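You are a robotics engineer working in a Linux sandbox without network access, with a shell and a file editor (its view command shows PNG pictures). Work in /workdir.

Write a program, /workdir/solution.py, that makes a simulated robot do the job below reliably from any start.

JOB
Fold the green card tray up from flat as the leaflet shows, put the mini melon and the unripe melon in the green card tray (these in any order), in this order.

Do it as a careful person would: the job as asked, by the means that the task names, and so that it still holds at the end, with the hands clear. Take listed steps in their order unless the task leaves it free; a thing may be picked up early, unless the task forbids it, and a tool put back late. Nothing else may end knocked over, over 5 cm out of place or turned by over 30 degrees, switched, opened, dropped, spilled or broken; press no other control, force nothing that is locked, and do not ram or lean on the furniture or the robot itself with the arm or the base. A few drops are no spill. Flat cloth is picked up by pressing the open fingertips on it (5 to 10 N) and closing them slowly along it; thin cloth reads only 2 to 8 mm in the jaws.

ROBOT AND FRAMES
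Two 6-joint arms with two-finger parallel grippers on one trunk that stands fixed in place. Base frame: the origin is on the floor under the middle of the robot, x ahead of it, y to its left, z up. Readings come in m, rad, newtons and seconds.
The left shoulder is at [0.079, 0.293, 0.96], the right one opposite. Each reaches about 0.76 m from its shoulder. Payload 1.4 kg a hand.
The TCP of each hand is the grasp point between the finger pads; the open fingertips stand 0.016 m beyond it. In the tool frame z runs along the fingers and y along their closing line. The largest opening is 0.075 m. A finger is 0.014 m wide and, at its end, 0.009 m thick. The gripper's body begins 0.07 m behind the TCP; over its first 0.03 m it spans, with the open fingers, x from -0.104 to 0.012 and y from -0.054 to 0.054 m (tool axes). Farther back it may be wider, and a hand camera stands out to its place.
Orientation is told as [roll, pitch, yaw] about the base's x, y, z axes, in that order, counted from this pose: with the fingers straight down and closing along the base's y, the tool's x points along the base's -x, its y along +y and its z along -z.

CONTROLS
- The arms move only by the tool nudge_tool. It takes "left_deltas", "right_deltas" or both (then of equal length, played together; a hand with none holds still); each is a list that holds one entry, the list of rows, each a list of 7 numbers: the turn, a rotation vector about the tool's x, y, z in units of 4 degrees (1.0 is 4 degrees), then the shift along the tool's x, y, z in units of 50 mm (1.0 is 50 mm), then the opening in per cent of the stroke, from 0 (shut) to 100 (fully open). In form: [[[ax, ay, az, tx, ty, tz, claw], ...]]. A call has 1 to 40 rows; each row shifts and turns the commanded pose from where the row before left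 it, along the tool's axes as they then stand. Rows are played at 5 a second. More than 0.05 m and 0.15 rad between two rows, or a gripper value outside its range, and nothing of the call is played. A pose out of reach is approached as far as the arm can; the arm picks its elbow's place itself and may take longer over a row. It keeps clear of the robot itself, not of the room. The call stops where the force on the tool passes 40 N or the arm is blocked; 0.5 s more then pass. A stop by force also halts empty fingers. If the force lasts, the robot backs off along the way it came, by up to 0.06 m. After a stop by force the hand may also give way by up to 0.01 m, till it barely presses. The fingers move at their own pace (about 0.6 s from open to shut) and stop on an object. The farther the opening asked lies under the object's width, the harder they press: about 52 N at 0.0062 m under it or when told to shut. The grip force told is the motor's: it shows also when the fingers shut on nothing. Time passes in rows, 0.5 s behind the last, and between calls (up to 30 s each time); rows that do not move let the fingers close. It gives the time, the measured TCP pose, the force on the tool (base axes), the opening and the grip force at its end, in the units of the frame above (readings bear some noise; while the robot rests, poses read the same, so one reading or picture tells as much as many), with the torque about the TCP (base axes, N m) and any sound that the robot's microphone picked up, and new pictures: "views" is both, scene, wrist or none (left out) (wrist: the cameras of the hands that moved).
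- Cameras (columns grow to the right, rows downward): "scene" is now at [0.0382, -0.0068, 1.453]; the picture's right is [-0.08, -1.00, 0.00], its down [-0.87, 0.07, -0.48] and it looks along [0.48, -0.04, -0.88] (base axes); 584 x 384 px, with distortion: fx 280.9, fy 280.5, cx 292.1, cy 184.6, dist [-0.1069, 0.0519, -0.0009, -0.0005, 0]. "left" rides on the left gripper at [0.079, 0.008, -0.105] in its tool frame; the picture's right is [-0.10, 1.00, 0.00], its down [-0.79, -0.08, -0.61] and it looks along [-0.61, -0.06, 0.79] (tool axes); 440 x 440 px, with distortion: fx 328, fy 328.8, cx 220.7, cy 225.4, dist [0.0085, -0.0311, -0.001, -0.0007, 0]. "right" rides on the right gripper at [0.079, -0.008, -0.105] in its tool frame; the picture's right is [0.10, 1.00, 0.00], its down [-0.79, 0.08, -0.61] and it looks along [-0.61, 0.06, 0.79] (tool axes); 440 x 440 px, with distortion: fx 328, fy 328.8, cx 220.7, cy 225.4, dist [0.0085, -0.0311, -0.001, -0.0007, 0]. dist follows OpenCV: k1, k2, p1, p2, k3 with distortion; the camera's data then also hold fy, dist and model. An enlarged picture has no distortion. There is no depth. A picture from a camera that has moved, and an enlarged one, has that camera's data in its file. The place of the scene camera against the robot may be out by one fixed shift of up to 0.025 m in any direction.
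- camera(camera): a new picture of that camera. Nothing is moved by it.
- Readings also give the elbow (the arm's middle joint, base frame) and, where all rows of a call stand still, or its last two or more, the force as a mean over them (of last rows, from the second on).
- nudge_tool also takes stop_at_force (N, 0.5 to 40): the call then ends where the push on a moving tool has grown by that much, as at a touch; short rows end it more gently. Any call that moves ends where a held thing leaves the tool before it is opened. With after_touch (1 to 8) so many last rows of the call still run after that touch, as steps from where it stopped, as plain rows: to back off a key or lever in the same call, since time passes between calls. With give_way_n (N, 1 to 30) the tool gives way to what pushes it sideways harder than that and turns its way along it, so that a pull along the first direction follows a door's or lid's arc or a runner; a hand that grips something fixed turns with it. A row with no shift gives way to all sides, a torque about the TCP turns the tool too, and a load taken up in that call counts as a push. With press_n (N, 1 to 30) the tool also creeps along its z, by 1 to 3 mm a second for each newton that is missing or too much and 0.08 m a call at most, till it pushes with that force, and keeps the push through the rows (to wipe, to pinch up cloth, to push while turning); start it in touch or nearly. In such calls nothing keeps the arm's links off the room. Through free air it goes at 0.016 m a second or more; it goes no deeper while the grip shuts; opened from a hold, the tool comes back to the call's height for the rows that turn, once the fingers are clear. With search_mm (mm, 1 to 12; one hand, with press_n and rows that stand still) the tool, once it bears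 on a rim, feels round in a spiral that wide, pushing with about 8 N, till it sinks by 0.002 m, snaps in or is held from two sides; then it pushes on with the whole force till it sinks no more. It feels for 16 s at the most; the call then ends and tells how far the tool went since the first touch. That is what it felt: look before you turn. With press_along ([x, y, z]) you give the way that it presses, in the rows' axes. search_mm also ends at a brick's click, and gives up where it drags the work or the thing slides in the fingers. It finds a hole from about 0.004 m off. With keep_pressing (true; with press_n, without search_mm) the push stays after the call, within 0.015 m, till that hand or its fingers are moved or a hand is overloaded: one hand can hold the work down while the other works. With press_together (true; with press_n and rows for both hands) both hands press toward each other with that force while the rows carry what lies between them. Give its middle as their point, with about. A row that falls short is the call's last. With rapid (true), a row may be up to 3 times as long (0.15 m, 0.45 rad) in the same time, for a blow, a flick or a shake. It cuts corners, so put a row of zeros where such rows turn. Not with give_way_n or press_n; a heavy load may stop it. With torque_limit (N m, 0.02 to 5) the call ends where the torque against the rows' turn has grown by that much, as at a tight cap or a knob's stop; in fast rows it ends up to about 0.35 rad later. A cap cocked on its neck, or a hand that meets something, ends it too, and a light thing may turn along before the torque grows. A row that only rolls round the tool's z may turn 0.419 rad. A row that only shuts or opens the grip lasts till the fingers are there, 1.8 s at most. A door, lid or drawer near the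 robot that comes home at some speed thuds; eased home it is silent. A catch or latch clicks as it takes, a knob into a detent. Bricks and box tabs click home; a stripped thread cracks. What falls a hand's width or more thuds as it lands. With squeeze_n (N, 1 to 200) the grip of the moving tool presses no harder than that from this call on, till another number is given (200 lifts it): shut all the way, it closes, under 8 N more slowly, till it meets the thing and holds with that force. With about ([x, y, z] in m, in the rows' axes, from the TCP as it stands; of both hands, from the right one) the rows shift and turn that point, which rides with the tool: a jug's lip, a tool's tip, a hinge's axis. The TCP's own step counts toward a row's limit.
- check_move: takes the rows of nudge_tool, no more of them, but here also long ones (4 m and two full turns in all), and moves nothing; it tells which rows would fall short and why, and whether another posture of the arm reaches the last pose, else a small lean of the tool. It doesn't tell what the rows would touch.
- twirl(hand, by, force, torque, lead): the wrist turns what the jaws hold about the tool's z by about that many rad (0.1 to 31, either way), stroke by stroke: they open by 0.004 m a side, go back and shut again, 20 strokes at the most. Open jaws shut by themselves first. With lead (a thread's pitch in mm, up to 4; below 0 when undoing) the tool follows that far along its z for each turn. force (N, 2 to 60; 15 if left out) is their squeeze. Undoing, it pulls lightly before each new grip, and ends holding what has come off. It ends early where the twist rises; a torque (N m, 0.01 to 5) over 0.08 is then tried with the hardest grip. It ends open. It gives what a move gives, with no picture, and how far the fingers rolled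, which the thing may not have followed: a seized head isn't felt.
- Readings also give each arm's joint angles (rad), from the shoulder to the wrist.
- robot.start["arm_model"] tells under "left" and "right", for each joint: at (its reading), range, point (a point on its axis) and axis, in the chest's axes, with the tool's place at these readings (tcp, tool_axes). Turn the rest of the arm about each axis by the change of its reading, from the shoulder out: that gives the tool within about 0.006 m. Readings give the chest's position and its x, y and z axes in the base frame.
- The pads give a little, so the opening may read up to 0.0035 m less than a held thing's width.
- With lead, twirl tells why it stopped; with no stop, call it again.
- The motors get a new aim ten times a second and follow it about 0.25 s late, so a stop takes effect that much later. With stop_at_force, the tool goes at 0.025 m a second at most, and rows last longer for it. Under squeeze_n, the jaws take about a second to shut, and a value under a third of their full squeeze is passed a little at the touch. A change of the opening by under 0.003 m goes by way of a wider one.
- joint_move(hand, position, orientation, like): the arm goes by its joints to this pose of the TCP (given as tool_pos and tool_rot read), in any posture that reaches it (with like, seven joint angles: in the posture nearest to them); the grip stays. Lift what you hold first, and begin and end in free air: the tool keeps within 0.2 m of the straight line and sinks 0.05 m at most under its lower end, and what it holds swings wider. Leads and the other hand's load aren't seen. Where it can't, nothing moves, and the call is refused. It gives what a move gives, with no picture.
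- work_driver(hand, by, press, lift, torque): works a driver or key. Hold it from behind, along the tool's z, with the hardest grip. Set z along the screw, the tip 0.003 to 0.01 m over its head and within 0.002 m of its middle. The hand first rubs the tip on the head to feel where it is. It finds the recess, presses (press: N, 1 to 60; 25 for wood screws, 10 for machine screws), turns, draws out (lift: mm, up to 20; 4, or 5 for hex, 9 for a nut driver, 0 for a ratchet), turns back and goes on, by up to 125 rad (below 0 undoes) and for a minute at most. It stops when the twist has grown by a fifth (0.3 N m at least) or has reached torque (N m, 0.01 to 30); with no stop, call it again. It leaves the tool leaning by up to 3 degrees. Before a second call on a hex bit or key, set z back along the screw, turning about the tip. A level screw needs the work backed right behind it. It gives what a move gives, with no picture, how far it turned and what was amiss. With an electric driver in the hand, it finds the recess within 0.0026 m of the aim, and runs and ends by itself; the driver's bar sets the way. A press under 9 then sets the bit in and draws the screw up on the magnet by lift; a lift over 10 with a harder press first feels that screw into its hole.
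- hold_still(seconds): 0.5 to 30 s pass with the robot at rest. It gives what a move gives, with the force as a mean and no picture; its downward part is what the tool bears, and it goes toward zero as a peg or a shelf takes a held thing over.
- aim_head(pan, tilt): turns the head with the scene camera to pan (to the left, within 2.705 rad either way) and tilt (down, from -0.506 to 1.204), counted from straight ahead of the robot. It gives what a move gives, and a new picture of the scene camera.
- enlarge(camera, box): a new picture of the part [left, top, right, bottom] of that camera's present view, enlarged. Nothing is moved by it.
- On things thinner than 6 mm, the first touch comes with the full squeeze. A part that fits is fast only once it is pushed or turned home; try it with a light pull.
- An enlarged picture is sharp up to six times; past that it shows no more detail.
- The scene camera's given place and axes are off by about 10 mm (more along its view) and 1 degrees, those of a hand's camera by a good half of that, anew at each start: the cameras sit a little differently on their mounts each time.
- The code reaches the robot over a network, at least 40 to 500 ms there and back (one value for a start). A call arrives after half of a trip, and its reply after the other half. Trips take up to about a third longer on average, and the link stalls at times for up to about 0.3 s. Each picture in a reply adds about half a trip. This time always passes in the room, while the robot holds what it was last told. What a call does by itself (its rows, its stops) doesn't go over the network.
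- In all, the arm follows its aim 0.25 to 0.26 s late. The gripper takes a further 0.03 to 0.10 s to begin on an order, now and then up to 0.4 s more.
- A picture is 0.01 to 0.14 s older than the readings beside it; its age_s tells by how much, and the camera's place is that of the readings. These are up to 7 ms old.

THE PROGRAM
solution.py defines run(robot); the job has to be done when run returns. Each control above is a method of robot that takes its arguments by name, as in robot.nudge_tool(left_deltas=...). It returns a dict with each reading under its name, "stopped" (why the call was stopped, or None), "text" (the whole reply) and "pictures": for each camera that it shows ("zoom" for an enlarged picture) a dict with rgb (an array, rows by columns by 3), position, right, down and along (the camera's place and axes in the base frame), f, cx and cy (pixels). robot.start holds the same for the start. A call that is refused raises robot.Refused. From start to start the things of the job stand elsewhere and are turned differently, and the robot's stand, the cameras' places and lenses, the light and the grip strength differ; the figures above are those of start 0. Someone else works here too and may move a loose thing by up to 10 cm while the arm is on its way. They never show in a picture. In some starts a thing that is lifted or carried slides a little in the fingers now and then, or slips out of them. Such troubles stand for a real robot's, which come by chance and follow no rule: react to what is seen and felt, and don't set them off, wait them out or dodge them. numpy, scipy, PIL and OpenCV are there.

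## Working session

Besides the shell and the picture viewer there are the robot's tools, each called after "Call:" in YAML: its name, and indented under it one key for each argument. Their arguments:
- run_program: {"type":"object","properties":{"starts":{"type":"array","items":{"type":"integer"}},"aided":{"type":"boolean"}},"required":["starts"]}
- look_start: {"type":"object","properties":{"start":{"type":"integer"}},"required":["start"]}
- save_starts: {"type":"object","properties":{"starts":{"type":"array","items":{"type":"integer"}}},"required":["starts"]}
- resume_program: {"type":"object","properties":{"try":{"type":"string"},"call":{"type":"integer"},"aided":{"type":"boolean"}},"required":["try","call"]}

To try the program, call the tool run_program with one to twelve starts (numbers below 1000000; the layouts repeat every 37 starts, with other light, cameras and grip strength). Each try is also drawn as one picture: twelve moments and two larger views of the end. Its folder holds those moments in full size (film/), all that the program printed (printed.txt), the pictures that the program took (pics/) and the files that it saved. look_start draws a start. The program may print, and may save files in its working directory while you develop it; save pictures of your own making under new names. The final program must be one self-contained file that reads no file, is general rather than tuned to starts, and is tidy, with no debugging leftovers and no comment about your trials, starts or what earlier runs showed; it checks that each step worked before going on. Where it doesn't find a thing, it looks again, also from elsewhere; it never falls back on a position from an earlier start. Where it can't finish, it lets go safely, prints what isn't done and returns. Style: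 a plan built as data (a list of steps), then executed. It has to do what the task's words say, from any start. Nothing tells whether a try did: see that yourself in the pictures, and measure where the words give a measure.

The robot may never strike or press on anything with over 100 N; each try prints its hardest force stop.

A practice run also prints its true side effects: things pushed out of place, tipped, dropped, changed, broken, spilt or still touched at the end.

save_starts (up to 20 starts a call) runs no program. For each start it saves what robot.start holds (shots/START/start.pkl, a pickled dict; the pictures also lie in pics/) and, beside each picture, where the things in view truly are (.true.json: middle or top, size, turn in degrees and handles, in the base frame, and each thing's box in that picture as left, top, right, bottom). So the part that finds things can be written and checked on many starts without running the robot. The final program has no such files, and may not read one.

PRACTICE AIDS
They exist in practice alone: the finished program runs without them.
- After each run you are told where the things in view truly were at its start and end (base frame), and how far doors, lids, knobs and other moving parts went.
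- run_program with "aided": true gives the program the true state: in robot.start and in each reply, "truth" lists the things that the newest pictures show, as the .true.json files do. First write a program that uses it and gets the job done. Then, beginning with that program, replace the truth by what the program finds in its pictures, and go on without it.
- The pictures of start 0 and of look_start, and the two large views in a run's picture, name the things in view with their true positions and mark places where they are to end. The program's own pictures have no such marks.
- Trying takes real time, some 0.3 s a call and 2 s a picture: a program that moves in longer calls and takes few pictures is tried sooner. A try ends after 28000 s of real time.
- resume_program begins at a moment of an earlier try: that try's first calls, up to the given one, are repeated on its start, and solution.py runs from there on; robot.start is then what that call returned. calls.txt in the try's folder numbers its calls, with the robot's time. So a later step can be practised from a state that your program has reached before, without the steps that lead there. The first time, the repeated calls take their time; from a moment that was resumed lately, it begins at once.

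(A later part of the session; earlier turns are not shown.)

Call:
run_program:
  starts: [322,323,324,325,326,327,328,329,330,331,332,333]

```text
start 322: the program ran to its end; ended at 1039 s after 548 calls; force stops 0; side effects: none; picture: runs/062_start322/film.png
truly, at the start (base frame, m): green card tray middle [0.473, 0.188, 0.741], turned -79.0 degrees; mini melon middle [0.625, -0.246, 0.772], turned 39.0 degrees; green card tray inside top [0.477, 0.189, 0.743], turned -79.0 degrees; unripe melon middle [0.564, -0.169, 0.772], turned -141.0 degrees; green card tray left front ear middle [0.347, 0.318, 0.741], turned to 0.0 degrees (shut 90.0, open 0.0); green card tray right front ear middle [0.404, 0.022, 0.741], turned to 0.0 degrees (shut 90.0, open 0.0); green card tray left inner wall middle [0.431, 0.409, 0.741], turned to 0.0 degrees (shut 90.0, open 0.0); green card tray left wall top middle [0.437, 0.375, 0.741], turned to 0.0 degrees (shut 90.0, open 0.0); green card tray left outer wall middle [0.444, 0.341, 0.741], turned to 0.0 degrees (shut 90.0, open 0.0); green card tray right inner wall middle [0.515, -0.032, 0.741], turned to 0.0 degrees (shut 90.0, open 0.0); green card tray right wall top middle [0.509, 0.002, 0.741], turned to 0.0 degrees (shut 90.0, open 0.0); green card tray right outer wall middle [0.502, 0.036, 0.741], turned to 0.0 degrees (shut 90.0, open 0.0); green card tray front wall middle [0.374, 0.17, 0.741], turned to 0.0 degrees (shut 90.0, open 0.0); green card tray left back ear middle [0.542, 0.355, 0.741], turned to 0.0 degrees (shut 90.0, open 0.0); melon rest middle [0.594, -0.208, 0.744], turned 39.0 degrees
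truly, at the end (base frame, m): green card tray middle [0.402, 0.075, 0.741], turned -85.0 degrees; mini melon middle [0.402, 0.108, 0.77], turned 113.0 degrees; green card tray inside top [0.406, 0.076, 0.743], turned -85.0 degrees; unripe melon middle [0.409, 0.019, 0.77], turned -64.0 degrees; green card tray left wall top middle [0.391, 0.195, 0.804], turned to 91.9 degrees (shut 90.0, open 0.0); green card tray right wall top middle [0.413, -0.044, 0.804], turned to 91.5 degrees (shut 90.0, open 0.0); green card tray left outer wall middle [0.39, 0.198, 0.773], turned to 89.6 degrees (shut 90.0, open 0.0); green card tray right outer wall middle [0.413, -0.048, 0.773], turned to 89.6 degrees (shut 90.0, open 0.0); green card tray left inner wall middle [0.391, 0.191, 0.773], turned to 87.5 degrees (shut 90.0, open 0.0); green card tray right inner wall middle [0.413, -0.041, 0.773], turned to 87.9 degrees (shut 90.0, open 0.0); melon rest middle [0.594, -0.208, 0.744], turned 39.0 degrees
truly, parts that move: green card tray left front ear turns from 90 (shut) to 0 (open) degrees: 0 at the start, -12.1 to 162.1 on the way, 89.6 at the end; green card tray right front ear turns from 90 (shut) to 0 (open) degrees: 0 at the start, -6.6 to 159.8 on the way, 89.6 at the end; green card tray left inner wall turns from 90 (shut) to 0 (open) degrees: 0 at the start, -1.1 to 109.8 on the way, 87.5 at the end; green card tray left wall top turns from 90 (shut) to 0 (open) degrees: 0 at the start, -1.5 to 98.2 on the way, 91.9 at the end; green card tray left outer wall turns from 90 (shut) to 0 (open) degrees: 0 at the start, -0.5 to 90.5 on the way, 89.6 at the end; green card tray right inner wall turns from 90 (shut) to 0 (open) degrees: 0 at the start, -0.4 to 110.7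 on the way, 87.9 at the end; green card tray right wall top turns from 90 (shut) to 0 (open) degrees: 0 at the start, -0.8 to 98.9 on the way, 91.5 at the end; green card tray right outer wall turns from 90 (shut) to 0 (open) degrees: 0 at the start, -0.6 to 90.5 on the way, 89.6 at the end
The tray is folded and both melons are in it.

start 323: the program ran to its end; ended at 1152 s after 629 calls; force stops 0; side effects: none; picture: runs/062_start323/film.png
truly, at the start (base frame, m): green card tray middle [0.359, 0.165, 0.741], turned -20.0 degrees; mini melon middle [0.666, -0.032, 0.772], turned -144.0 degrees; green card tray inside top [0.36, 0.168, 0.743], turned -20.0 degrees; unripe melon middle [0.723, -0.113, 0.772], turned 36.0 degrees; green card tray back wall middle [0.393, 0.259, 0.741], turned to 0.0 degrees (shut 90.0, open 0.0); green card tray left outer wall middle [0.213, 0.217, 0.741], turned to 0.0 degrees (shut 90.0, open 0.0); green card tray left back ear middle [0.25, 0.309, 0.741], turned to 0.0 degrees (shut 90.0, open 0.0); green card tray front wall middle [0.325, 0.07, 0.741], turned to 0.0 degrees (shut 90.0, open 0.0); green card tray left wall top middle [0.18, 0.229, 0.741], turned to 0.0 degrees (shut 90.0, open 0.0); green card tray left front ear middle [0.183, 0.122, 0.741], turned to 0.0 degrees (shut 90.0, open 0.0); green card tray right outer wall middle [0.505, 0.112, 0.741], turned to 0.0 degrees (shut 90.0, open 0.0); green card tray left inner wall middle [0.148, 0.241, 0.741], turned to 0.0 degrees (shut 90.0, open 0.0); green card tray right back ear middle [0.535, 0.207, 0.741], turned to 0.0 degrees (shut 90.0, open 0.0); green card tray right wall top middle [0.537, 0.1, 0.741], turned to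 0.0 degrees (shut 90.0, open 0.0); green card tray right front ear middle [0.467, 0.02, 0.741], turned to 0.0 degrees (shut 90.0, open 0.0); green card tray right inner wall middle [0.57, 0.089, 0.741], turned to 0.0 degrees (shut 90.0, open 0.0)
truly, at the end (base frame, m): green card tray middle [0.404, 0.073, 0.741], turned -99.0 degrees; mini melon middle [0.402, 0.125, 0.77], turned -159.0 degrees; green card tray inside top [0.408, 0.072, 0.743], turned -99.0 degrees; unripe melon middle [0.406, 0.016, 0.77], turned 76.0 degrees; green card tray left wall top middle [0.423, 0.192, 0.804], turned to 94.6 degrees (shut 90.0, open 0.0); green card tray right wall top middle [0.385, -0.046, 0.804], turned to 92.6 degrees (shut 90.0, open 0.0); green card tray left front ear middle [0.385, 0.198, 0.773], turned to 89.6 degrees (shut 90.0, open 0.0); green card tray left outer wall middle [0.424, 0.195, 0.773], turned to 89.6 degrees (shut 90.0, open 0.0); green card tray right outer wall middle [0.385, -0.049, 0.773], turned to 89.6 degrees (shut 90.0, open 0.0); green card tray left inner wall middle [0.423, 0.188, 0.773], turned to 84.7 degrees (shut 90.0, open 0.0); green card tray right inner wall middle [0.386, -0.042, 0.773], turned to 86.7 degrees (shut 90.0, open 0.0); leaflet middle [0.618, 0.371, 0.873], turned -41.0 degrees; green card tray left back ear middle [0.46, 0.186, 0.771], turned to 89.6 degrees (shut 90.0, open 0.0); green card tray front wall middle [0.335, 0.084, 0.773], turned to 88.4 degrees (shut 90.0, open 0.0)
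truly, parts that move: green card tray back wall turns from 90 (shut) to 0 (open) degrees: 0 at the start, 0 to 155.3 on the way, 90.9 at the end; green card tray left outer wall turns from 90 (shut) to 0 (open) degrees: 0 at the start, -7.1 to 90.5 on the way, 89.6 at the end; green card tray left back ear turns from 90 (shut) to 0 (open) degrees: 0 at the start, -59.7 to 161.3 on the way, 89.6 at the end; green card tray front wall turns from 90 (shut) to 0 (open) degrees: 0 at the start, 0 to 150.3 on the way, 88.4 at the end; green card tray left wall top turns from 90 (shut) to 0 (open) degrees: 0 at the start, -1.5 to 98.8 on the way, 94.6 at the end; green card tray left front ear turns from 90 (shut) to 0 (open) degrees: 0 at the start, -41.7 to 157.3 on the way, 89.6 at the end; green card tray right outer wall turns from 90 (shut) to 0 (open) degrees: 0 at the start, -0.1 to 90.4 on the way, 89.6 at the end; green card tray left inner wall turns from 90 (shut) to 0 (open) degrees: 0 at the start, -1 to 106.6 on the way, 84.7 at the end
Trouble in trying to turn in the near ear of the right end: the right hand did not get down to its place
The tray is folded and both melons are in it.

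start 324: the program ran to its end; ended at 390 s after 220 calls; force stops 2, the hardest at 40 N; side effects: none; picture: runs/062_start324/film.png
truly, at the start (base frame, m): green card tray middle [0.43, 0.0, 0.741], turned -40.0 degrees; mini melon middle [0.751, -0.248, 0.772], turned 9.0 degrees; green card tray inside top [0.432, 0.003, 0.743], turned -40.0 degrees; unripe melon middle [0.738, -0.15, 0.772], turned -171.0 degrees; green card tray left outer wall middle [0.311, 0.1, 0.741], turned to 0.0 degrees (shut 90.0, open 0.0); green card tray left wall top middle [0.285, 0.122, 0.741], turned to 0.0 degrees (shut 90.0, open 0.0); green card tray left inner wall middle [0.258, 0.144, 0.741], turned to 0.0 degrees (shut 90.0, open 0.0); green card tray left back ear middle [0.378, 0.173, 0.741], turned to 0.0 degrees (shut 90.0, open 0.0); green card tray front wall middle [0.365, -0.077, 0.741], turned to 0.0 degrees (shut 90.0, open 0.0); green card tray left front ear middle [0.25, 0.021, 0.741], turned to 0.0 degrees (shut 90.0, open 0.0); green card tray right front ear middle [0.481, -0.173, 0.741], turned to 0.0 degrees (shut 90.0, open 0.0); green card tray back wall middle [0.495, 0.077, 0.741], turned to 0.0 degrees (shut 90.0, open 0.0); green card tray right outer wall middle [0.548, -0.1, 0.741], turned to 0.0 degrees (shut 90.0, open 0.0); green card tray right wall top middle [0.575, -0.123, 0.741], turned to 0.0 degrees (shut 90.0, open 0.0); green card tray right inner wall middle [0.601, -0.145, 0.741], turned to 0.0 degrees (shut 90.0, open 0.0); green card tray right back ear middle [0.609, -0.022, 0.741], turned to 0.0 degrees (shut 90.0, open 0.0)
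truly, at the end (base frame, m): green card tray middle [0.423, -0.01, 0.741], turned -40.0 degrees; mini melon middle [0.751, -0.248, 0.772], turned 9.0 degrees; green card tray inside top [0.426, -0.007, 0.743], turned -40.0 degrees; unripe melon middle [0.738, -0.15, 0.772], turned -171.0 degrees; green card tray right front ear middle [0.474, -0.183, 0.742], turned to 0.2 degrees (shut 90.0, open 0.0); green card tray front wall middle [0.358, -0.087, 0.742], turned to 0.1 degrees (shut 90.0, open 0.0); green card tray left back ear middle [0.371, 0.163, 0.748], turned to 0.0 degrees (shut 90.0, open 0.0); green card tray left inner wall middle [0.252, 0.135, 0.742], turned to -0.2 degrees (shut 90.0, open 0.0); green card tray right outer wall middle [0.541, -0.11, 0.742], turned to 0.3 degrees (shut 90.0, open 0.0); green card tray right wall top middle [0.568, -0.132, 0.742], turned to -0.3 degrees (shut 90.0, open 0.0); green card tray left wall top middle [0.278, 0.113, 0.742], turned to -0.3 degrees (shut 90.0, open 0.0); green card tray right inner wall middle [0.594, -0.154, 0.742], turned to -0.2 degrees (shut 90.0, open 0.0)
truly, parts that move: green card tray left outer wall turns from 90 (shut) to 0 (open) degrees: 0 at the start, 0 to 2.2 on the way, 0.3 at the end; green card tray left wall top turns from 90 (shut) to 0 (open) degrees: 0 at the start, -0.3 to 0 on the way, -0.3 at the end; green card tray left inner wall turns from 90 (shut) to 0 (open) degrees: 0 at the start, -0.2 to 0 on the way, -0.2 at the end; green card tray left back ear turns from 90 (shut) to 0 (open) degrees: 0 at the start, 0 to 0 on the way, 0 at the end; green card tray front wall turns from 90 (shut) to 0 (open) degrees: 0 at the start, 0 to 13.4 on the way, 0.1 at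 the end; green card tray left front ear turns from 90 (shut) to 0 (open) degrees: 0 at the start, 0 to 0.2 on the way, 0.2 at the end; green card tray right front ear turns from 90 (shut) to 0 (open) degrees: 0 at the start, 0 to 0.2 on the way, 0.2 at the end; green card tray back wall turns from 90 (shut) to 0 (open) degrees: 0 at the start, 0 to 40.3 on the way, 12.5 at the end
Trouble in trying to lift the near long wall: the right hand was stopped: stopped in row 5 (left hand): the force on the tool passed its limit at 40 N (the readings are from after the stop); the commanded pose is now the measured one
Trouble in trying to lift the near long wall: the right hand was stopped: stopped in row 5 (left hand): the force on the tool passed its limit at 40 N (the readings are from after the stop); the commanded pose is now the measured one
Stopped: could not lift the near long wall. Not done: raise the long walls; turn the ears in; close the right end; close the left end; bring the tray within reach; put the melons in the tray; the last look.

start 325: the program ran to its end; ended at 1091 s after 560 calls; force stops 0; side effects: none; picture: runs/062_start325/film.png
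truly, at the start (base frame, m): green card tray middle [0.408, 0.117, 0.741], turned -32.0 degrees; mini melon middle [0.77, -0.179, 0.772], turned 65.0 degrees; green card tray inside top [0.41, 0.12, 0.743], turned -32.0 degrees; unripe melon middle [0.681, -0.135, 0.772], turned -115.0 degrees; green card tray left outer wall middle [0.276, 0.198, 0.741], turned to 0.0 degrees (shut 90.0, open 0.0); green card tray back wall middle [0.46, 0.203, 0.741], turned to 0.0 degrees (shut 90.0, open 0.0); green card tray left back ear middle [0.331, 0.281, 0.741], turned to 0.0 degrees (shut 90.0, open 0.0); green card tray left wall top middle [0.246, 0.216, 0.741], turned to 0.0 degrees (shut 90.0, open 0.0); green card tray front wall middle [0.355, 0.031, 0.741], turned to 0.0 degrees (shut 90.0, open 0.0); green card tray left front ear middle [0.227, 0.112, 0.741], turned to 0.0 degrees (shut 90.0, open 0.0); green card tray left inner wall middle [0.217, 0.234, 0.741], turned to 0.0 degrees (shut 90.0, open 0.0); green card tray right outer wall middle [0.54, 0.036, 0.741], turned to 0.0 degrees (shut 90.0, open 0.0); green card tray right back ear middle [0.588, 0.123, 0.741], turned to 0.0 degrees (shut 90.0, open 0.0); green card tray right front ear middle [0.485, -0.047, 0.741], turned to 0.0 degrees (shut 90.0, open 0.0); leaflet middle [0.545, 0.428, 0.873], turned -28.0 degrees; green card tray right wall top middle [0.57, 0.018, 0.741], turned to 0.0 degrees (shut 90.0, open 0.0)
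truly, at the end (base frame, m): green card tray middle [0.434, 0.056, 0.741], turned -76.0 degrees; mini melon middle [0.421, 0.094, 0.769], turned 54.0 degrees; green card tray inside top [0.437, 0.057, 0.743], turned -76.0 degrees; unripe melon middle [0.447, 0.003, 0.77], turned 165.0 degrees; leaflet middle [0.545, 0.428, 0.873], turned -28.0 degrees; green card tray left wall top middle [0.404, 0.173, 0.804], turned to 91.5 degrees (shut 90.0, open 0.0); green card tray right wall top middle [0.463, -0.06, 0.804], turned to 94.3 degrees (shut 90.0, open 0.0); green card tray left outer wall middle [0.404, 0.176, 0.773], turned to 89.6 degrees (shut 90.0, open 0.0); green card tray left front ear middle [0.368, 0.164, 0.771], turned to 89.7 degrees (shut 90.0, open 0.0); green card tray left inner wall middle [0.405, 0.169, 0.773], turned to 87.8 degrees (shut 90.0, open 0.0); green card tray right outer wall middle [0.464, -0.064, 0.773], turned to 89.6 degrees (shut 90.0, open 0.0); green card tray left back ear middle [0.441, 0.182, 0.771], turned to 89.9 degrees (shut 90.0, open 0.0); green card tray right inner wall middle [0.462, -0.057, 0.773], turned to 85.1 degrees (shut 90.0, open 0.0); green card tray front wall middle [0.367, 0.04, 0.773], turned to 91.0 degrees (shut 90.0, open 0.0)
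truly, parts that move: green card tray left outer wall turns from 90 (shut) to 0 (open) degrees: 0 at the start, -0.5 to 90.5 on the way, 89.6 at the end; green card tray back wall turns from 90 (shut) to 0 (open) degrees: 0 at the start, 0 to 154.1 on the way, 90.8 at the end; green card tray left back ear turns from 90 (shut) to 0 (open) degrees: 0 at the start, -55.6 to 164.1 on the way, 89.9 at the end; green card tray left wall top turns from 90 (shut) to 0 (open) degrees: 0 at the start, -0.8 to 98.4 on the way, 91.5 at the end; green card tray front wall turns from 90 (shut) to 0 (open) degrees: 0 at the start, 0 to 158.5 on the way, 91 at the end; green card tray left front ear turns from 90 (shut) to 0 (open) degrees: 0 at the start, -70.1 to 158.1 on the way, 89.7 at the end; green card tray left inner wall turns from 90 (shut) to 0 (open) degrees: 0 at the start, -0.4 to 110.4 on the way, 87.8 at the end; green card tray right outer wall turns from 90 (shut) to 0 (open) degrees: 0 at the start, 0 to 90.5 on the way, 89.6 at the end
The tray is folded and both melons are in it.

start 326: the program ran to its end; ended at 1094 s after 590 calls; force stops 0; side effects: none; picture: runs/062_start326/film.png
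truly, at the start (base frame, m): green card tray middle [0.322, 0.105, 0.741], turned -34.0 degrees; mini melon middle [0.676, -0.108, 0.772], turned 161.0 degrees; green card tray inside top [0.324, 0.109, 0.743], turned -34.0 degrees; unripe melon middle [0.643, -0.201, 0.772], turned -19.0 degrees; green card tray back wall middle [0.379, 0.189, 0.741], turned to 0.0 degrees (shut 90.0, open 0.0); green card tray left outer wall middle [0.194, 0.193, 0.741], turned to 0.0 degrees (shut 90.0, open 0.0); green card tray front wall middle [0.265, 0.022, 0.741], turned to 0.0 degrees (shut 90.0, open 0.0); green card tray left back ear middle [0.253, 0.272, 0.741], turned to 0.0 degrees (shut 90.0, open 0.0); green card tray left wall top middle [0.165, 0.212, 0.741], turned to 0.0 degrees (shut 90.0, open 0.0); green card tray left front ear middle [0.141, 0.108, 0.741], turned to 0.0 degrees (shut 90.0, open 0.0); green card tray left inner wall middle [0.137, 0.232, 0.741], turned to 0.0 degrees (shut 90.0, open 0.0); green card tray right outer wall middle [0.45, 0.018, 0.741], turned to 0.0 degrees (shut 90.0, open 0.0); green card tray right back ear middle [0.503, 0.103, 0.741], turned to 0.0 degrees (shut 90.0, open 0.0); green card tray right front ear middle [0.391, -0.062, 0.741], turned to 0.0 degrees (shut 90.0, open 0.0); green card tray right wall top middle [0.479, -0.001, 0.741], turned to 0.0 degrees (shut 90.0, open 0.0); green card tray right inner wall middle [0.507, -0.021, 0.741], turned to 0.0 degrees (shut 90.0, open 0.0)
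truly, at the end (base frame, m): green card tray middle [0.398, 0.086, 0.741], turned -84.0 degrees; mini melon middle [0.397, 0.132, 0.77], turned -133.0 degrees; green card tray inside top [0.402, 0.087, 0.743], turned -84.0 degrees; unripe melon middle [0.406, 0.016, 0.77], turned 92.0 degrees; green card tray left wall top middle [0.385, 0.206, 0.804], turned to 92.5 degrees (shut 90.0, open 0.0); green card tray left front ear middle [0.347, 0.202, 0.772], turned to 89.6 degrees (shut 90.0, open 0.0); green card tray left outer wall middle [0.385, 0.209, 0.773], turned to 89.6 degrees (shut 90.0, open 0.0); green card tray left inner wall middle [0.386, 0.202, 0.773], turned to 86.8 degrees (shut 90.0, open 0.0); green card tray right wall top middle [0.411, -0.033, 0.804], turned to 93.1 degrees (shut 90.0, open 0.0); green card tray left back ear middle [0.424, 0.21, 0.773], turned to 89.6 degrees (shut 90.0, open 0.0); leaflet middle [0.607, 0.442, 0.873], turned -49.0 degrees; green card tray right outer wall middle [0.411, -0.037, 0.773], turned to 89.6 degrees (shut 90.0, open 0.0); green card tray right inner wall middle [0.411, -0.029, 0.773], turned to 86.2 degrees (shut 90.0, open 0.0)
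truly, parts that move: green card tray back wall turns from 90 (shut) to 0 (open) degrees: 0 at the start, 0 to 147.2 on the way, 87.1 at the end; green card tray left outer wall turns from 90 (shut) to 0 (open) degrees: 0 at the start, -0.1 to 90.5 on the way, 89.6 at the end; green card tray front wall turns from 90 (shut) to 0 (open) degrees: 0 at the start, 0 to 149.2 on the way, 88.9 at the end; green card tray left back ear turns from 90 (shut) to 0 (open) degrees: 0 at the start, -28.7 to 165.1 on the way, 89.6 at the end; green card tray left wall top turns from 90 (shut) to 0 (open) degrees: 0 at the start, -0.7 to 98.8 on the way, 92.5 at the end; green card tray left front ear turns from 90 (shut) to 0 (open) degrees: 0 at the start, -37.5 to 155.4 on the way, 89.6 at the end; green card tray left inner wall turns from 90 (shut) to 0 (open) degrees: 0 at the start, -0.4 to 110.1 on the way, 86.8 at the end; green card tray right outer wall turns from 90 (shut) to 0 (open) degrees: 0 at the start, 0 to 90.4 on the way, 89.6 at the end
Trouble in trying to pick up the mini melon: the right hand was stopped: stopped in row 1 (right hand): the held thing left the tool; the commanded pose is now the measured one
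The tray is folded and both melons are in it.

start 327: the program ran to its end; ended at 1061 s after 409 calls; force stops 0; side effects: none; picture: runs/062_start327/film.png
truly, at the start (base frame, m): green card tray middle [0.354, 0.09, 0.741], turned -59.0 degrees; mini melon middle [0.64, -0.163, 0.772], turned 161.0 degrees; green card tray inside top [0.357, 0.092, 0.743], turned -59.0 degrees; unripe melon middle [0.606, -0.256, 0.772], turned -19.0 degrees; green card tray front wall middle [0.267, 0.038, 0.741], turned to 0.0 degrees (shut 90.0, open 0.0); green card tray left outer wall middle [0.274, 0.223, 0.741], turned to 0.0 degrees (shut 90.0, open 0.0); green card tray back wall middle [0.44, 0.142, 0.741], turned to 0.0 degrees (shut 90.0, open 0.0); green card tray left wall top middle [0.256, 0.253, 0.741], turned to 0.0 degrees (shut 90.0, open 0.0); green card tray left back ear middle [0.361, 0.271, 0.741], turned to 0.0 degrees (shut 90.0, open 0.0); green card tray left inner wall middle [0.238, 0.282, 0.741], turned to 0.0 degrees (shut 90.0, open 0.0); green card tray right outer wall middle [0.434, -0.043, 0.741], turned to 0.0 degrees (shut 90.0, open 0.0); green card tray right front ear middle [0.346, -0.09, 0.741], turned to 0.0 degrees (shut 90.0, open 0.0); leaflet middle [0.527, 0.305, 0.873], turned -50.0 degrees; green card tray right back ear middle [0.517, 0.012, 0.741], turned to 0.0 degrees (shut 90.0, open 0.0); green card tray right wall top middle [0.452, -0.073, 0.741], turned to 0.0 degrees (shut 90.0, open 0.0); green card tray right inner wall middle [0.469, -0.102, 0.741], turned to 0.0 degrees (shut 90.0, open 0.0)
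truly, at the end (base frame, m): green card tray middle [0.378, -0.025, 0.741], turned -81.0 degrees; mini melon middle [0.64, -0.163, 0.772], turned 161.0 degrees; green card tray inside top [0.382, -0.024, 0.743], turned -81.0 degrees; unripe melon middle [0.606, -0.256, 0.772], turned -19.0 degrees; green card tray right front ear middle [0.36, -0.146, 0.772], turned to 96.7 degrees (shut 90.0, open 0.0); leaflet middle [0.528, 0.305, 0.873], turned -50.0 degrees; green card tray right inner wall middle [0.415, -0.246, 0.742], turned to -0.0 degrees (shut 90.0, open 0.0); green card tray right wall top middle [0.409, -0.212, 0.742], turned to 0.0 degrees (shut 90.0, open 0.0); green card tray right back ear middle [0.442, -0.133, 0.778], turned to 95.3 degrees (shut 90.0, open 0.0); green card tray right outer wall middle [0.404, -0.178, 0.742], turned to 0.1 degrees (shut 90.0, open 0.0); green card tray left inner wall middle [0.341, 0.196, 0.742], turned to -0.0 degrees (shut 90.0, open 0.0); green card tray front wall middle [0.31, -0.036, 0.773], turned to 90.3 degrees (shut 90.0, open 0.0); green card tray back wall middle [0.453, -0.012, 0.772], turned to 77.1 degrees (shut 90.0, open 0.0); green card tray left outer wall middle [0.352, 0.128, 0.742], turned to 0.1 degrees (shut 90.0, open 0.0); green card tray left back ear middle [0.404, 0.098, 0.778], turned to 95.6 degrees (shut 90.0, open 0.0); green card tray left front ear middle [0.321, 0.085, 0.772], turned to 93.4 degrees (shut 90.0, open 0.0)
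truly, parts that move: green card tray front wall turns from 90 (shut) to 0 (open) degrees: 0 at the start, 0 to 151.1 on the way, 90.3 at the end; green card tray left outer wall turns from 90 (shut) to 0 (open) degrees: 0 at the start, 0 to 0.2 on the way, 0.1 at the end; green card tray back wall turns from 90 (shut) to 0 (open) degrees: 0 at the start, 0 to 153.5 on the way, 77.1 at the end; green card tray left wall top turns from 90 (shut) to 0 (open) degrees: 0 at the start, 0 to 0 on the way, -0 at the end; green card tray left back ear turns from 90 (shut) to 0 (open) degrees: 0 at the start, -53.7 to 161.4 on the way, 95.6 at the end; green card tray left inner wall turns from 90 (shut) to 0 (open) degrees: 0 at the start, 0 to 0 on the way, -0 at the end; green card tray right outer wall turns from 90 (shut) to 0 (open) degrees: 0 at the start, -0.1 to 0.2 on the way, 0.1 at the end; green card tray right front ear turns from 90 (shut) to 0 (open) degrees: 0 at the start, -45 to 162.9 on the way, 96.7 at the end
Stopped: could not turn in the near ear of the right end. Not done: close the right end; close the left end; bring the tray within reach; put the melons in the tray; the last look.

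start 328: the program ran to its end; ended at 1247 s after 595 calls; force stops 0; side effects: none; picture: runs/062_start328/film.png
truly, at the start (base frame, m): green card tray middle [0.462, 0.202, 0.741], turned -105.0 degrees; mini melon middle [0.459, -0.3, 0.772], turned -28.0 degrees; green card tray inside top [0.466, 0.201, 0.743], turned -105.0 degrees; unripe melon middle [0.507, -0.213, 0.772], turned 152.0 degrees; green card tray right front ear middle [0.326, 0.083, 0.741], turned to 0.0 degrees (shut 90.0, open 0.0); green card tray front wall middle [0.365, 0.229, 0.741], turned to 0.0 degrees (shut 90.0, open 0.0); green card tray right outer wall middle [0.42, 0.053, 0.741], turned to 0.0 degrees (shut 90.0, open 0.0); green card tray right wall top middle [0.411, 0.019, 0.741], turned to 0.0 degrees (shut 90.0, open 0.0); green card tray right inner wall middle [0.402, -0.014, 0.741], turned to 0.0 degrees (shut 90.0, open 0.0); green card tray right back ear middle [0.517, 0.03, 0.741], turned to 0.0 degrees (shut 90.0, open 0.0); green card tray back wall middle [0.559, 0.176, 0.741], turned to 0.0 degrees (shut 90.0, open 0.0); green card tray left front ear middle [0.406, 0.374, 0.741], turned to 0.0 degrees (shut 90.0, open 0.0); melon rest middle [0.483, -0.257, 0.744], turned -28.0 degrees; green card tray left outer wall middle [0.503, 0.352, 0.741], turned to 0.0 degrees (shut 90.0, open 0.0); green card tray left wall top middle [0.512, 0.385, 0.741], turned to 0.0 degrees (shut 90.0, open 0.0); green card tray left back ear middle [0.598, 0.322, 0.741], turned to 0.0 degrees (shut 90.0, open 0.0)
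truly, at the end (base frame, m): green card tray middle [0.378, 0.102, 0.741], turned -90.0 degrees; mini melon middle [0.384, 0.05, 0.77], turned 115.0 degrees; green card tray inside top [0.382, 0.102, 0.743], turned -90.0 degrees; unripe melon middle [0.38, 0.149, 0.77], turned -130.0 degrees; green card tray left wall top middle [0.378, 0.222, 0.804], turned to 93.8 degrees (shut 90.0, open 0.0); green card tray left outer wall middle [0.377, 0.225, 0.773], turned to 89.6 degrees (shut 90.0, open 0.0); green card tray left inner wall middle [0.378, 0.218, 0.773], turned to 85.6 degrees (shut 90.0, open 0.0); melon rest middle [0.483, -0.257, 0.744], turned -28.0 degrees; green card tray right wall top middle [0.379, -0.018, 0.805], turned to 83.2 degrees (shut 90.0, open 0.0); green card tray right outer wall middle [0.379, -0.022, 0.773], turned to 89.6 degrees (shut 90.0, open 0.0); green card tray right inner wall middle [0.379, -0.015, 0.774], turned to 96.1 degrees (shut 90.0, open 0.0); green card tray front wall middle [0.31, 0.101, 0.773], turned to 91.2 degrees (shut 90.0, open 0.0)
truly, parts that move: green card tray right front ear turns from 90 (shut) to 0 (open) degrees: 0 at the start, -34.1 to 163.1 on the way, 89.6 at the end; green card tray front wall turns from 90 (shut) to 0 (open) degrees: 0 at the start, 0 to 148.5 on the way, 91.2 at the end; green card tray right outer wall turns from 90 (shut) to 0 (open) degrees: 0 at the start, 0 to 90.4 on the way, 89.6 at the end; green card tray right wall top turns from 90 (shut) to 0 (open) degrees: 0 at the start, 0 to 98.5 on the way, 83.2 at the end; green card tray right inner wall turns from 90 (shut) to 0 (open) degrees: 0 at the start, -1.2 to 110.1 on the way, 96.1 at the end; green card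 tray right back ear turns from 90 (shut) to 0 (open) degrees: 0 at the start, -71.5 to 153.9 on the way, 89.6 at the end; green card tray back wall turns from 90 (shut) to 0 (open) degrees: 0 at the start, 0 to 158.9 on the way, 90.8 at the end; green card tray left front ear turns from 90 (shut) to 0 (open) degrees: 0 at the start, -34.1 to 154.8 on the way, 89.6 at the end
Trouble in trying to turn in the far ear of the left end: the left hand did not get down to its place
The tray is folded and both melons are in it.

start 329: the program ran to its end; ended at 1159 s after 596 calls; force stops 0; side effects: none; picture: runs/062_start329/film.png
truly, at the start (base frame, m): green card tray middle [0.295, 0.147, 0.741], turned -30.0 degrees; mini melon middle [0.672, -0.099, 0.772], turned -122.0 degrees; green card tray inside top [0.297, 0.151, 0.743], turned -30.0 degrees; unripe melon middle [0.755, -0.153, 0.772], turned 58.0 degrees; green card tray back wall middle [0.346, 0.234, 0.741], turned to 0.0 degrees (shut 90.0, open 0.0); green card tray front wall middle [0.244, 0.061, 0.741], turned to 0.0 degrees (shut 90.0, open 0.0); green card tray left outer wall middle [0.161, 0.226, 0.741], turned to 0.0 degrees (shut 90.0, open 0.0); green card tray left back ear middle [0.215, 0.309, 0.741], turned to 0.0 degrees (shut 90.0, open 0.0); green card tray left wall top middle [0.131, 0.243, 0.741], turned to 0.0 degrees (shut 90.0, open 0.0); green card tray right outer wall middle [0.429, 0.069, 0.741], turned to 0.0 degrees (shut 90.0, open 0.0); green card tray right back ear middle [0.476, 0.157, 0.741], turned to 0.0 degrees (shut 90.0, open 0.0); green card tray right front ear middle [0.376, -0.014, 0.741], turned to 0.0 degrees (shut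 90.0, open 0.0); green card tray right wall top middle [0.459, 0.052, 0.741], turned to 0.0 degrees (shut 90.0, open 0.0); green card tray right inner wall middle [0.489, 0.034, 0.741], turned to 0.0 degrees (shut 90.0, open 0.0); leaflet middle [0.552, 0.432, 0.873], turned -30.0 degrees
truly, at the end (base frame, m): green card tray middle [0.402, 0.077, 0.741], turned -98.0 degrees; mini melon middle [0.395, 0.13, 0.77], turned -147.0 degrees; green card tray inside top [0.406, 0.076, 0.743], turned -98.0 degrees; unripe melon middle [0.406, 0.023, 0.77], turned 131.0 degrees; leaflet middle [0.552, 0.432, 0.873], turned -30.0 degrees; green card tray left wall top middle [0.418, 0.196, 0.804], turned to 92.7 degrees (shut 90.0, open 0.0); green card tray right wall top middle [0.385, -0.042, 0.804], turned to 93.3 degrees (shut 90.0, open 0.0); green card tray left front ear middle [0.381, 0.201, 0.771], turned to 89.6 degrees (shut 90.0, open 0.0); green card tray left outer wall middle [0.419, 0.199, 0.773], turned to 89.6 degrees (shut 90.0, open 0.0); green card tray left inner wall middle [0.418, 0.192, 0.773], turned to 86.7 degrees (shut 90.0, open 0.0); green card tray right outer wall middle [0.385, -0.046, 0.773], turned to 89.6 degrees (shut 90.0, open 0.0); green card tray right inner wall middle [0.386, -0.039, 0.773], turned to 86.1 degrees (shut 90.0, open 0.0); green card tray right back ear middle [0.424, -0.048, 0.773], turned to 89.6 degrees (shut 90.0, open 0.0); green card tray left back ear middle [0.457, 0.19, 0.773], turned to 89.6 degrees (shut 90.0, open 0.0); green card tray front wall middle [0.334, 0.086, 0.773], turned to 90.6 degrees (shut 90.0, open 0.0)
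truly, parts that move: green card tray back wall turns from 90 (shut) to 0 (open) degrees: 0 at the start, 0 to 147.5 on the way, 87.4 at the end; green card tray front wall turns from 90 (shut) to 0 (open) degrees: 0 at the start, 0 to 151.8 on the way, 90.6 at the end; green card tray left outer wall turns from 90 (shut) to 0 (open) degrees: 0 at the start, -5 to 90.5 on the way, 89.6 at the end; green card tray left back ear turns from 90 (shut) to 0 (open) degrees: 0 at the start, -30 to 161.4 on the way, 89.6 at the end; green card tray left wall top turns from 90 (shut) to 0 (open) degrees: 0 at the start, -0.7 to 99.3 on the way, 92.7 at the end; green card tray right outer wall turns from 90 (shut) to 0 (open) degrees: 0 at the start, 0 to 90.5 on the way, 89.6 at the end; green card tray right back ear turns from 90 (shut) to 0 (open) degrees: 0 at the start, -30 to 158.7 on the way, 89.6 at the end; green card tray right front ear turns from 90 (shut) to 0 (open) degrees: 0 at the start, -43.4 to 163.7 on the way, 89.6 at the end
The tray is folded and both melons are in it.

start 330: the program ran to its end; ended at 1099 s after 558 calls; force stops 0; side effects: none; picture: runs/062_start330/film.png
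truly, at the start (base frame, m): green card tray middle [0.355, 0.251, 0.741], turned -13.0 degrees; mini melon middle [0.666, -0.013, 0.772], turned -119.0 degrees; green card tray inside top [0.356, 0.255, 0.743], turned -13.0 degrees; unripe melon middle [0.752, -0.062, 0.772], turned 61.0 degrees; green card tray back wall middle [0.377, 0.349, 0.741], turned to 0.0 degrees (shut 90.0, open 0.0); green card tray front wall middle [0.333, 0.153, 0.741], turned to 0.0 degrees (shut 90.0, open 0.0); green card tray left back ear middle [0.23, 0.381, 0.741], turned to 0.0 degrees (shut 90.0, open 0.0); green card tray left outer wall middle [0.204, 0.285, 0.741], turned to 0.0 degrees (shut 90.0, open 0.0); green card tray right back ear middle [0.524, 0.314, 0.741], turned to 0.0 degrees (shut 90.0, open 0.0); green card tray right outer wall middle [0.506, 0.217, 0.741], turned to 0.0 degrees (shut 90.0, open 0.0); green card tray left wall top middle [0.17, 0.293, 0.741], turned to 0.0 degrees (shut 90.0, open 0.0); green card tray left front ear middle [0.186, 0.188, 0.741], turned to 0.0 degrees (shut 90.0, open 0.0); green card tray right wall top middle [0.54, 0.209, 0.741], turned to 0.0 degrees (shut 90.0, open 0.0); green card tray left inner wall middle [0.137, 0.301, 0.741], turned to 0.0 degrees (shut 90.0, open 0.0); green card tray right front ear middle [0.48, 0.121, 0.741], turned to 0.0 degrees (shut 90.0, open 0.0); green card tray right inner wall middle [0.574, 0.201, 0.741], turned to 0.0 degrees (shut 90.0, open 0.0)
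truly, at the end (base frame, m): green card tray middle [0.356, 0.131, 0.741], turned -83.0 degrees; mini melon middle [0.345, 0.173, 0.77], turned -73.0 degrees; green card tray inside top [0.36, 0.132, 0.743], turned -83.0 degrees; unripe melon middle [0.366, 0.062, 0.769], turned 127.0 degrees; green card tray left wall top middle [0.341, 0.251, 0.804], turned to 93.8 degrees (shut 90.0, open 0.0); green card tray left outer wall middle [0.341, 0.254, 0.773], turned to 89.6 degrees (shut 90.0, open 0.0); green card tray left inner wall middle [0.341, 0.247, 0.773], turned to 85.6 degrees (shut 90.0, open 0.0); green card tray left front ear middle [0.304, 0.246, 0.771], turned to 89.6 degrees (shut 90.0, open 0.0); leaflet middle [0.604, 0.468, 0.873], turned -44.0 degrees; green card tray right wall top middle [0.37, 0.012, 0.804], turned to 93.5 degrees (shut 90.0, open 0.0); green card tray front wall middle [0.288, 0.123, 0.773], turned to 91.2 degrees (shut 90.0, open 0.0); green card tray back wall middle [0.424, 0.14, 0.773], turned to 90.4 degrees (shut 90.0, open 0.0); green card tray right outer wall middle [0.371, 0.009, 0.773], turned to 89.6 degrees (shut 90.0, open 0.0); green card tray right inner wall middle [0.37, 0.016, 0.773], turned to 85.8 degrees (shut 90.0, open 0.0)
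truly, parts that move: green card tray back wall turns from 90 (shut) to 0 (open) degrees: 0 at the start, 0 to 152.6 on the way, 90.4 at the end; green card tray front wall turns from 90 (shut) to 0 (open) degrees: 0 at the start, 0 to 152.8 on the way, 91.2 at the end; green card tray left back ear turns from 90 (shut) to 0 (open) degrees: 0 at the start, -50.7 to 158.1 on the way, 89.6 at the end; green card tray left outer wall turns from 90 (shut) to 0 (open) degrees: 0 at the start, -1 to 90.5 on the way, 89.6 at the end; green card tray right back ear turns from 90 (shut) to 0 (open) degrees: 0 at the start, -50.7 to 160.9 on the way, 89.6 at the end; green card tray right outer wall turns from 90 (shut) to 0 (open) degrees: 0 at the start, 0 to 90.6 on the way, 89.6 at the end; green card tray left wall top turns from 90 (shut) to 0 (open) degrees: 0 at the start, -0.7 to 98.4 on the way, 93.8 at the end; green card tray left front ear turns from 90 (shut) to 0 (open) degrees: 0 at the start, -51.1 to 158 on the way, 89.6 at the end
The tray is folded and both melons are in it.

start 331: the program ran to its end; ended at 1197 s after 599 calls; force stops 0; side effects: none; picture: runs/062_start331/film.png
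truly, at the start (base frame, m): green card tray middle [0.451, -0.001, 0.741], turned -31.0 degrees; mini melon middle [0.647, -0.239, 0.772], turned -100.0 degrees; green card tray inside top [0.453, 0.003, 0.743], turned -31.0 degrees; unripe melon middle [0.744, -0.258, 0.772], turned 80.0 degrees; green card tray left wall top middle [0.288, 0.096, 0.741], turned to 0.0 degrees (shut 90.0, open 0.0); green card tray left inner wall middle [0.258, 0.114, 0.741], turned to 0.0 degrees (shut 90.0, open 0.0); green card tray front wall middle [0.4, -0.087, 0.741], turned to 0.0 degrees (shut 90.0, open 0.0); green card tray left outer wall middle [0.318, 0.079, 0.741], turned to 0.0 degrees (shut 90.0, open 0.0); green card tray left front ear middle [0.271, -0.009, 0.741], turned to 0.0 degrees (shut 90.0, open 0.0); green card tray left back ear middle [0.372, 0.162, 0.741], turned to 0.0 degrees (shut 90.0, open 0.0); green card tray right front ear middle [0.53, -0.163, 0.741], turned to 0.0 degrees (shut 90.0, open 0.0); green card tray back wall middle [0.502, 0.086, 0.741], turned to 0.0 degrees (shut 90.0, open 0.0); green card tray right outer wall middle [0.584, -0.08, 0.741], turned to 0.0 degrees (shut 90.0, open 0.0); green card tray right wall top middle [0.614, -0.097, 0.741], turned to 0.0 degrees (shut 90.0, open 0.0); green card tray right inner wall middle [0.644, -0.115, 0.741], turned to 0.0 degrees (shut 90.0, open 0.0); melon rest middle [0.696, -0.248, 0.744], turned -100.0 degrees
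truly, at the end (base frame, m): green card tray middle [0.375, 0.014, 0.741], turned -92.0 degrees; mini melon middle [0.378, -0.036, 0.77], turned 87.0 degrees; green card tray inside top [0.379, 0.014, 0.743], turned -92.0 degrees; unripe melon middle [0.382, 0.065, 0.77], turned 131.0 degrees; green card tray right wall top middle [0.371, -0.106, 0.805], turned to 83.0 degrees (shut 90.0, open 0.0); green card tray right outer wall middle [0.371, -0.109, 0.773], turned to 89.6 degrees (shut 90.0, open 0.0); green card tray right inner wall middle [0.371, -0.102, 0.774], turned to 96.3 degrees (shut 90.0, open 0.0); green card tray left wall top middle [0.379, 0.134, 0.804], turned to 93.4 degrees (shut 90.0, open 0.0); green card tray left front ear middle [0.342, 0.136, 0.771], turned to 89.6 degrees (shut 90.0, open 0.0); green card tray left outer wall middle [0.379, 0.138, 0.773], turned to 89.6 degrees (shut 90.0, open 0.0); green card tray left inner wall middle [0.379, 0.131, 0.773], turned to 86.0 degrees (shut 90.0, open 0.0); green card tray left back ear middle [0.416, 0.133, 0.771], turned to 89.6 degrees (shut 90.0, open 0.0); green card tray front wall middle [0.307, 0.017, 0.773], turned to 90.8 degrees (shut 90.0, open 0.0); green card tray back wall middle [0.443, 0.012, 0.773], turned to 91.0 degrees (shut 90.0, open 0.0)
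truly, parts that move: green card tray left wall top turns from 90 (shut) to 0 (open) degrees: 0 at the start, -1.5 to 98.9 on the way, 93.4 at the end; green card tray left inner wall turns from 90 (shut) to 0 (open) degrees: 0 at the start, -1.1 to 110.1 on the way, 86 at the end; green card tray front wall turns from 90 (shut) to 0 (open) degrees: 0 at the start, 0 to 153.4 on the way, 90.8 at the end; green card tray left outer wall turns from 90 (shut) to 0 (open) degrees: 0 at the start, 0 to 90.4 on the way, 89.6 at the end; green card tray left front ear turns from 90 (shut) to 0 (open) degrees: 0 at the start, -53.1 to 151.8 on the way, 89.6 at the end; green card tray left back ear turns from 90 (shut) to 0 (open) degrees: 0 at the start, -37.2 to 171.9 on the way, 89.6 at the end; green card tray right front ear turns from 90 (shut) to 0 (open) degrees: 0 at the start, -50.9 to 157.1 on the way, 89.6 at the end; green card tray back wall turns from 90 (shut) to 0 (open) degrees: 0 at the start, 0 to 149.1 on the way, 91 at the end
Trouble in trying to turn in the far ear of the left end: the left hand did not get down to its place
Trouble in trying to pick up the unripe melon: the right hand was stopped: stopped in row 1 (right hand): the held thing left the tool; the commanded pose is now the measured one
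Not done: the left end does not look closed.

start 332: the program ran to its end; ended at 1121 s after 566 calls; force stops 0; side effects: none; picture: runs/062_start332/film.png
truly, at the start (base frame, m): green card tray middle [0.311, 0.123, 0.741], turned -60.0 degrees; mini melon middle [0.63, -0.037, 0.772], turned 131.0 degrees; green card tray inside top [0.314, 0.125, 0.743], turned -60.0 degrees; unripe melon middle [0.554, -0.1, 0.772], turned -49.0 degrees; green card tray back wall middle [0.398, 0.172, 0.741], turned to 0.0 degrees (shut 90.0, open 0.0); green card tray left back ear middle [0.323, 0.303, 0.741], turned to 0.0 degrees (shut 90.0, open 0.0); green card tray left outer wall middle [0.234, 0.257, 0.741], turned to 0.0 degrees (shut 90.0, open 0.0); green card tray front wall middle [0.223, 0.073, 0.741], turned to 0.0 degrees (shut 90.0, open 0.0); green card tray left wall top middle [0.217, 0.288, 0.741], turned to 0.0 degrees (shut 90.0, open 0.0); green card tray right back ear middle [0.472, 0.04, 0.741], turned to 0.0 degrees (shut 90.0, open 0.0); green card tray right outer wall middle [0.387, -0.012, 0.741], turned to 0.0 degrees (shut 90.0, open 0.0); leaflet middle [0.582, 0.318, 0.873], turned -38.0 degrees; green card tray left inner wall middle [0.2, 0.318, 0.741], turned to 0.0 degrees (shut 90.0, open 0.0); green card tray right wall top middle [0.404, -0.043, 0.741], turned to 0.0 degrees (shut 90.0, open 0.0); green card tray right front ear middle [0.299, -0.058, 0.741], turned to 0.0 degrees (shut 90.0, open 0.0); green card tray right inner wall middle [0.421, -0.072, 0.741], turned to 0.0 degrees (shut 90.0, open 0.0)
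truly, at the end (base frame, m): green card tray middle [0.358, -0.029, 0.741], turned -62.0 degrees; mini melon middle [0.381, -0.063, 0.77], turned 77.0 degrees; green card tray inside top [0.362, -0.027, 0.743], turned -62.0 degrees; unripe melon middle [0.34, 0.018, 0.77], turned 117.0 degrees; green card tray right wall top middle [0.414, -0.136, 0.804], turned to 91.9 degrees (shut 90.0, open 0.0); green card tray right front ear middle [0.379, -0.154, 0.773], turned to 89.6 degrees (shut 90.0, open 0.0); green card tray right outer wall middle [0.416, -0.139, 0.773], turned to 89.5 degrees (shut 90.0, open 0.0); green card tray right inner wall middle [0.412, -0.132, 0.773], turned to 87.4 degrees (shut 90.0, open 0.0); green card tray right back ear middle [0.449, -0.117, 0.773], turned to 89.6 degrees (shut 90.0, open 0.0); leaflet middle [0.582, 0.318, 0.873], turned -38.0 degrees; green card tray front wall middle [0.296, -0.062, 0.773], turned to 87.0 degrees (shut 90.0, open 0.0); green card tray back wall middle [0.42, 0.003, 0.773], turned to 87.5 degrees (shut 90.0, open 0.0); green card tray left wall top middle [0.302, 0.077, 0.804], turned to 92.9 degrees (shut 90.0, open 0.0)
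truly, parts that move: green card tray back wall turns from 90 (shut) to 0 (open) degrees: 0 at the start, 0 to 148.3 on the way, 87.5 at the end; green card tray left back ear turns from 90 (shut) to 0 (open) degrees: 0 at the start, -33.3 to 156.9 on the way, 89.6 at the end; green card tray left outer wall turns from 90 (shut) to 0 (open) degrees: 0 at the start, 0 to 90.5 on the way, 89.6 at the end; green card tray front wall turns from 90 (shut) to 0 (open) degrees: 0 at the start, 0 to 146.7 on the way, 87 at the end; green card tray left wall top turns from 90 (shut) to 0 (open) degrees: 0 at the start, -1.6 to 99.2 on the way, 92.9 at the end; green card tray right back ear turns from 90 (shut) to 0 (open) degrees: 0 at the start, -33.3 to 159.8 on the way, 89.6 at the end; green card tray right outer wall turns from 90 (shut) to 0 (open) degrees: 0 at the start, 0 to 90.5 on the way, 89.5 at the end; green card tray left inner wall turns from 90 (shut) to 0 (open) degrees: 0 at the start, -1.1 to 109.9 on the way, 86.5 at the end
The tray is folded and both melons are in it.

start 333: the program ran to its end; ended at 1366 s after 566 calls; force stops 0; side effects: none; picture: runs/062_start333/film.png
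truly, at the start (base frame, m): green card tray middle [0.282, 0.058, 0.741], turned -44.0 degrees; mini melon middle [0.764, -0.124, 0.772], turned 106.0 degrees; green card tray inside top [0.285, 0.061, 0.743], turned -44.0 degrees; unripe melon middle [0.668, -0.149, 0.772], turned -74.0 degrees; green card tray right front ear middle [0.322, -0.118, 0.741], turned to 0.0 degrees (shut 90.0, open 0.0); green card tray back wall middle [0.352, 0.131, 0.741], turned to 0.0 degrees (shut 90.0, open 0.0); green card tray right wall top middle [0.419, -0.073, 0.741], turned to 0.0 degrees (shut 90.0, open 0.0); green card tray right inner wall middle [0.443, -0.097, 0.741], turned to 0.0 degrees (shut 90.0, open 0.0); green card tray right outer wall middle [0.394, -0.049, 0.741], turned to 0.0 degrees (shut 90.0, open 0.0); green card tray front wall middle [0.212, -0.014, 0.741], turned to 0.0 degrees (shut 90.0, open 0.0); green card tray right back ear middle [0.46, 0.025, 0.741], turned to 0.0 degrees (shut 90.0, open 0.0); green card tray left back ear middle [0.242, 0.235, 0.741], turned to 0.0 degrees (shut 90.0, open 0.0); green card tray left outer wall middle [0.171, 0.166, 0.741], turned to 0.0 degrees (shut 90.0, open 0.0); green card tray left wall top middle [0.145, 0.19, 0.741], turned to 0.0 degrees (shut 90.0, open 0.0); green card tray left inner wall middle [0.121, 0.214, 0.741], turned to 0.0 degrees (shut 90.0, open 0.0); leaflet middle [0.587, 0.349, 0.873], turned -35.0 degrees
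truly, at the end (base frame, m): green card tray middle [0.399, 0.005, 0.741], turned -104.0 degrees; mini melon middle [0.41, 0.053, 0.77], turned -130.0 degrees; green card tray inside top [0.402, 0.004, 0.743], turned -104.0 degrees; unripe melon middle [0.387, -0.047, 0.77], turned 177.0 degrees; green card tray right wall top middle [0.369, -0.111, 0.805], turned to 89.6 degrees (shut 90.0, open 0.0); green card tray right outer wall middle [0.368, -0.115, 0.773], turned to 89.6 degrees (shut 90.0, open 0.0); leaflet middle [0.587, 0.349, 0.873], turned -35.0 degrees; green card tray left wall top middle [0.428, 0.122, 0.804], turned to 92.0 degrees (shut 90.0, open 0.0); green card tray left front ear middle [0.391, 0.131, 0.772], turned to 89.9 degrees (shut 90.0, open 0.0); green card tray back wall middle [0.465, -0.011, 0.773], turned to 91.0 degrees (shut 90.0, open 0.0); green card tray front wall middle [0.331, 0.022, 0.773], turned to 89.7 degrees (shut 90.0, open 0.0); green card tray left outer wall middle [0.429, 0.125, 0.773], turned to 89.6 degrees (shut 90.0, open 0.0); green card tray left inner wall middle [0.427, 0.118, 0.773], turned to 87.3 degrees (shut 90.0, open 0.0)
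truly, parts that move: green card tray right front ear turns from 90 (shut) to 0 (open) degrees: 0 at the start, -38 to 165.2 on the way, 89.9 at the end; green card tray back wall turns from 90 (shut) to 0 (open) degrees: 0 at the start, 0 to 154.3 on the way, 91 at the end; green card tray right wall top turns from 90 (shut) to 0 (open) degrees: 0 at the start, -0.4 to 99 on the way, 89.6 at the end; green card tray right inner wall turns from 90 (shut) to 0 (open) degrees: 0 at the start, -0.7 to 110.3 on the way, 89.7 at the end; green card tray right outer wall turns from 90 (shut) to 0 (open) degrees: 0 at the start, -0.1 to 90.5 on the way, 89.6 at the end; green card tray front wall turns from 90 (shut) to 0 (open) degrees: 0 at the start, 0 to 150.4 on the way, 89.7 at the end; green card tray right back ear turns from 90 (shut) to 0 (open) degrees: 0 at the start, -56.2 to 158.8 on the way, 89.6 at the end; green card tray left back ear turns from 90 (shut) to 0 (open) degrees: 0 at the start, -56.2 to 163.4 on the way, 90 at the end
Not done: the right end does not look closed.
```

```bash
cd /workdir; ls runs/062_start324 runs/062_start324/pics | head -30; ls runs/062_start324/pics | wc -l; sed -n 1,12p runs/062_start324/calls.txt | cut -c1-250; cat runs/062_start324/pics/$(ls runs/062_start324/pics | grep json | tail -1)
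```

```text
runs/062_start324:
calls.txt
film
film.png
pics
printed.txt
solution.py

runs/062_start324/pics:
000_left.json
000_left.png
000_right.json
000_right.png
000_scene.json
000_scene.png
010_left.json
010_left.png
012_left.json
012_left.png
015_left.json
015_left.png
018_right.json
018_right.png
021_right.json
021_right.png
023_right.json
023_right.png
026_scene.json
026_scene.png
027_zoom.json
130
1 2.8 s nudge_tool
2 5.5 s nudge_tool
3 6.4 s joint_move
4 9.7 s nudge_tool
5 10.5 s joint_move
6 11.9 s nudge_tool
7 13.8 s nudge_tool
8 13.9 s camera
9 15.8 s nudge_tool
10 16.0 s camera
11 17.8 s nudge_tool
12 18.0 s camera
{"position": [0.5097, -0.2313, 1.7376], "right": [0.9858, -0.168, 0.0], "down": [-0.1662, -0.9752, -0.1464], "along": [0.0246, 0.1443, -0.9892], "f": 846.3, "cx": 367.1, "cy": 246.0, "age_s": 0.052}
```

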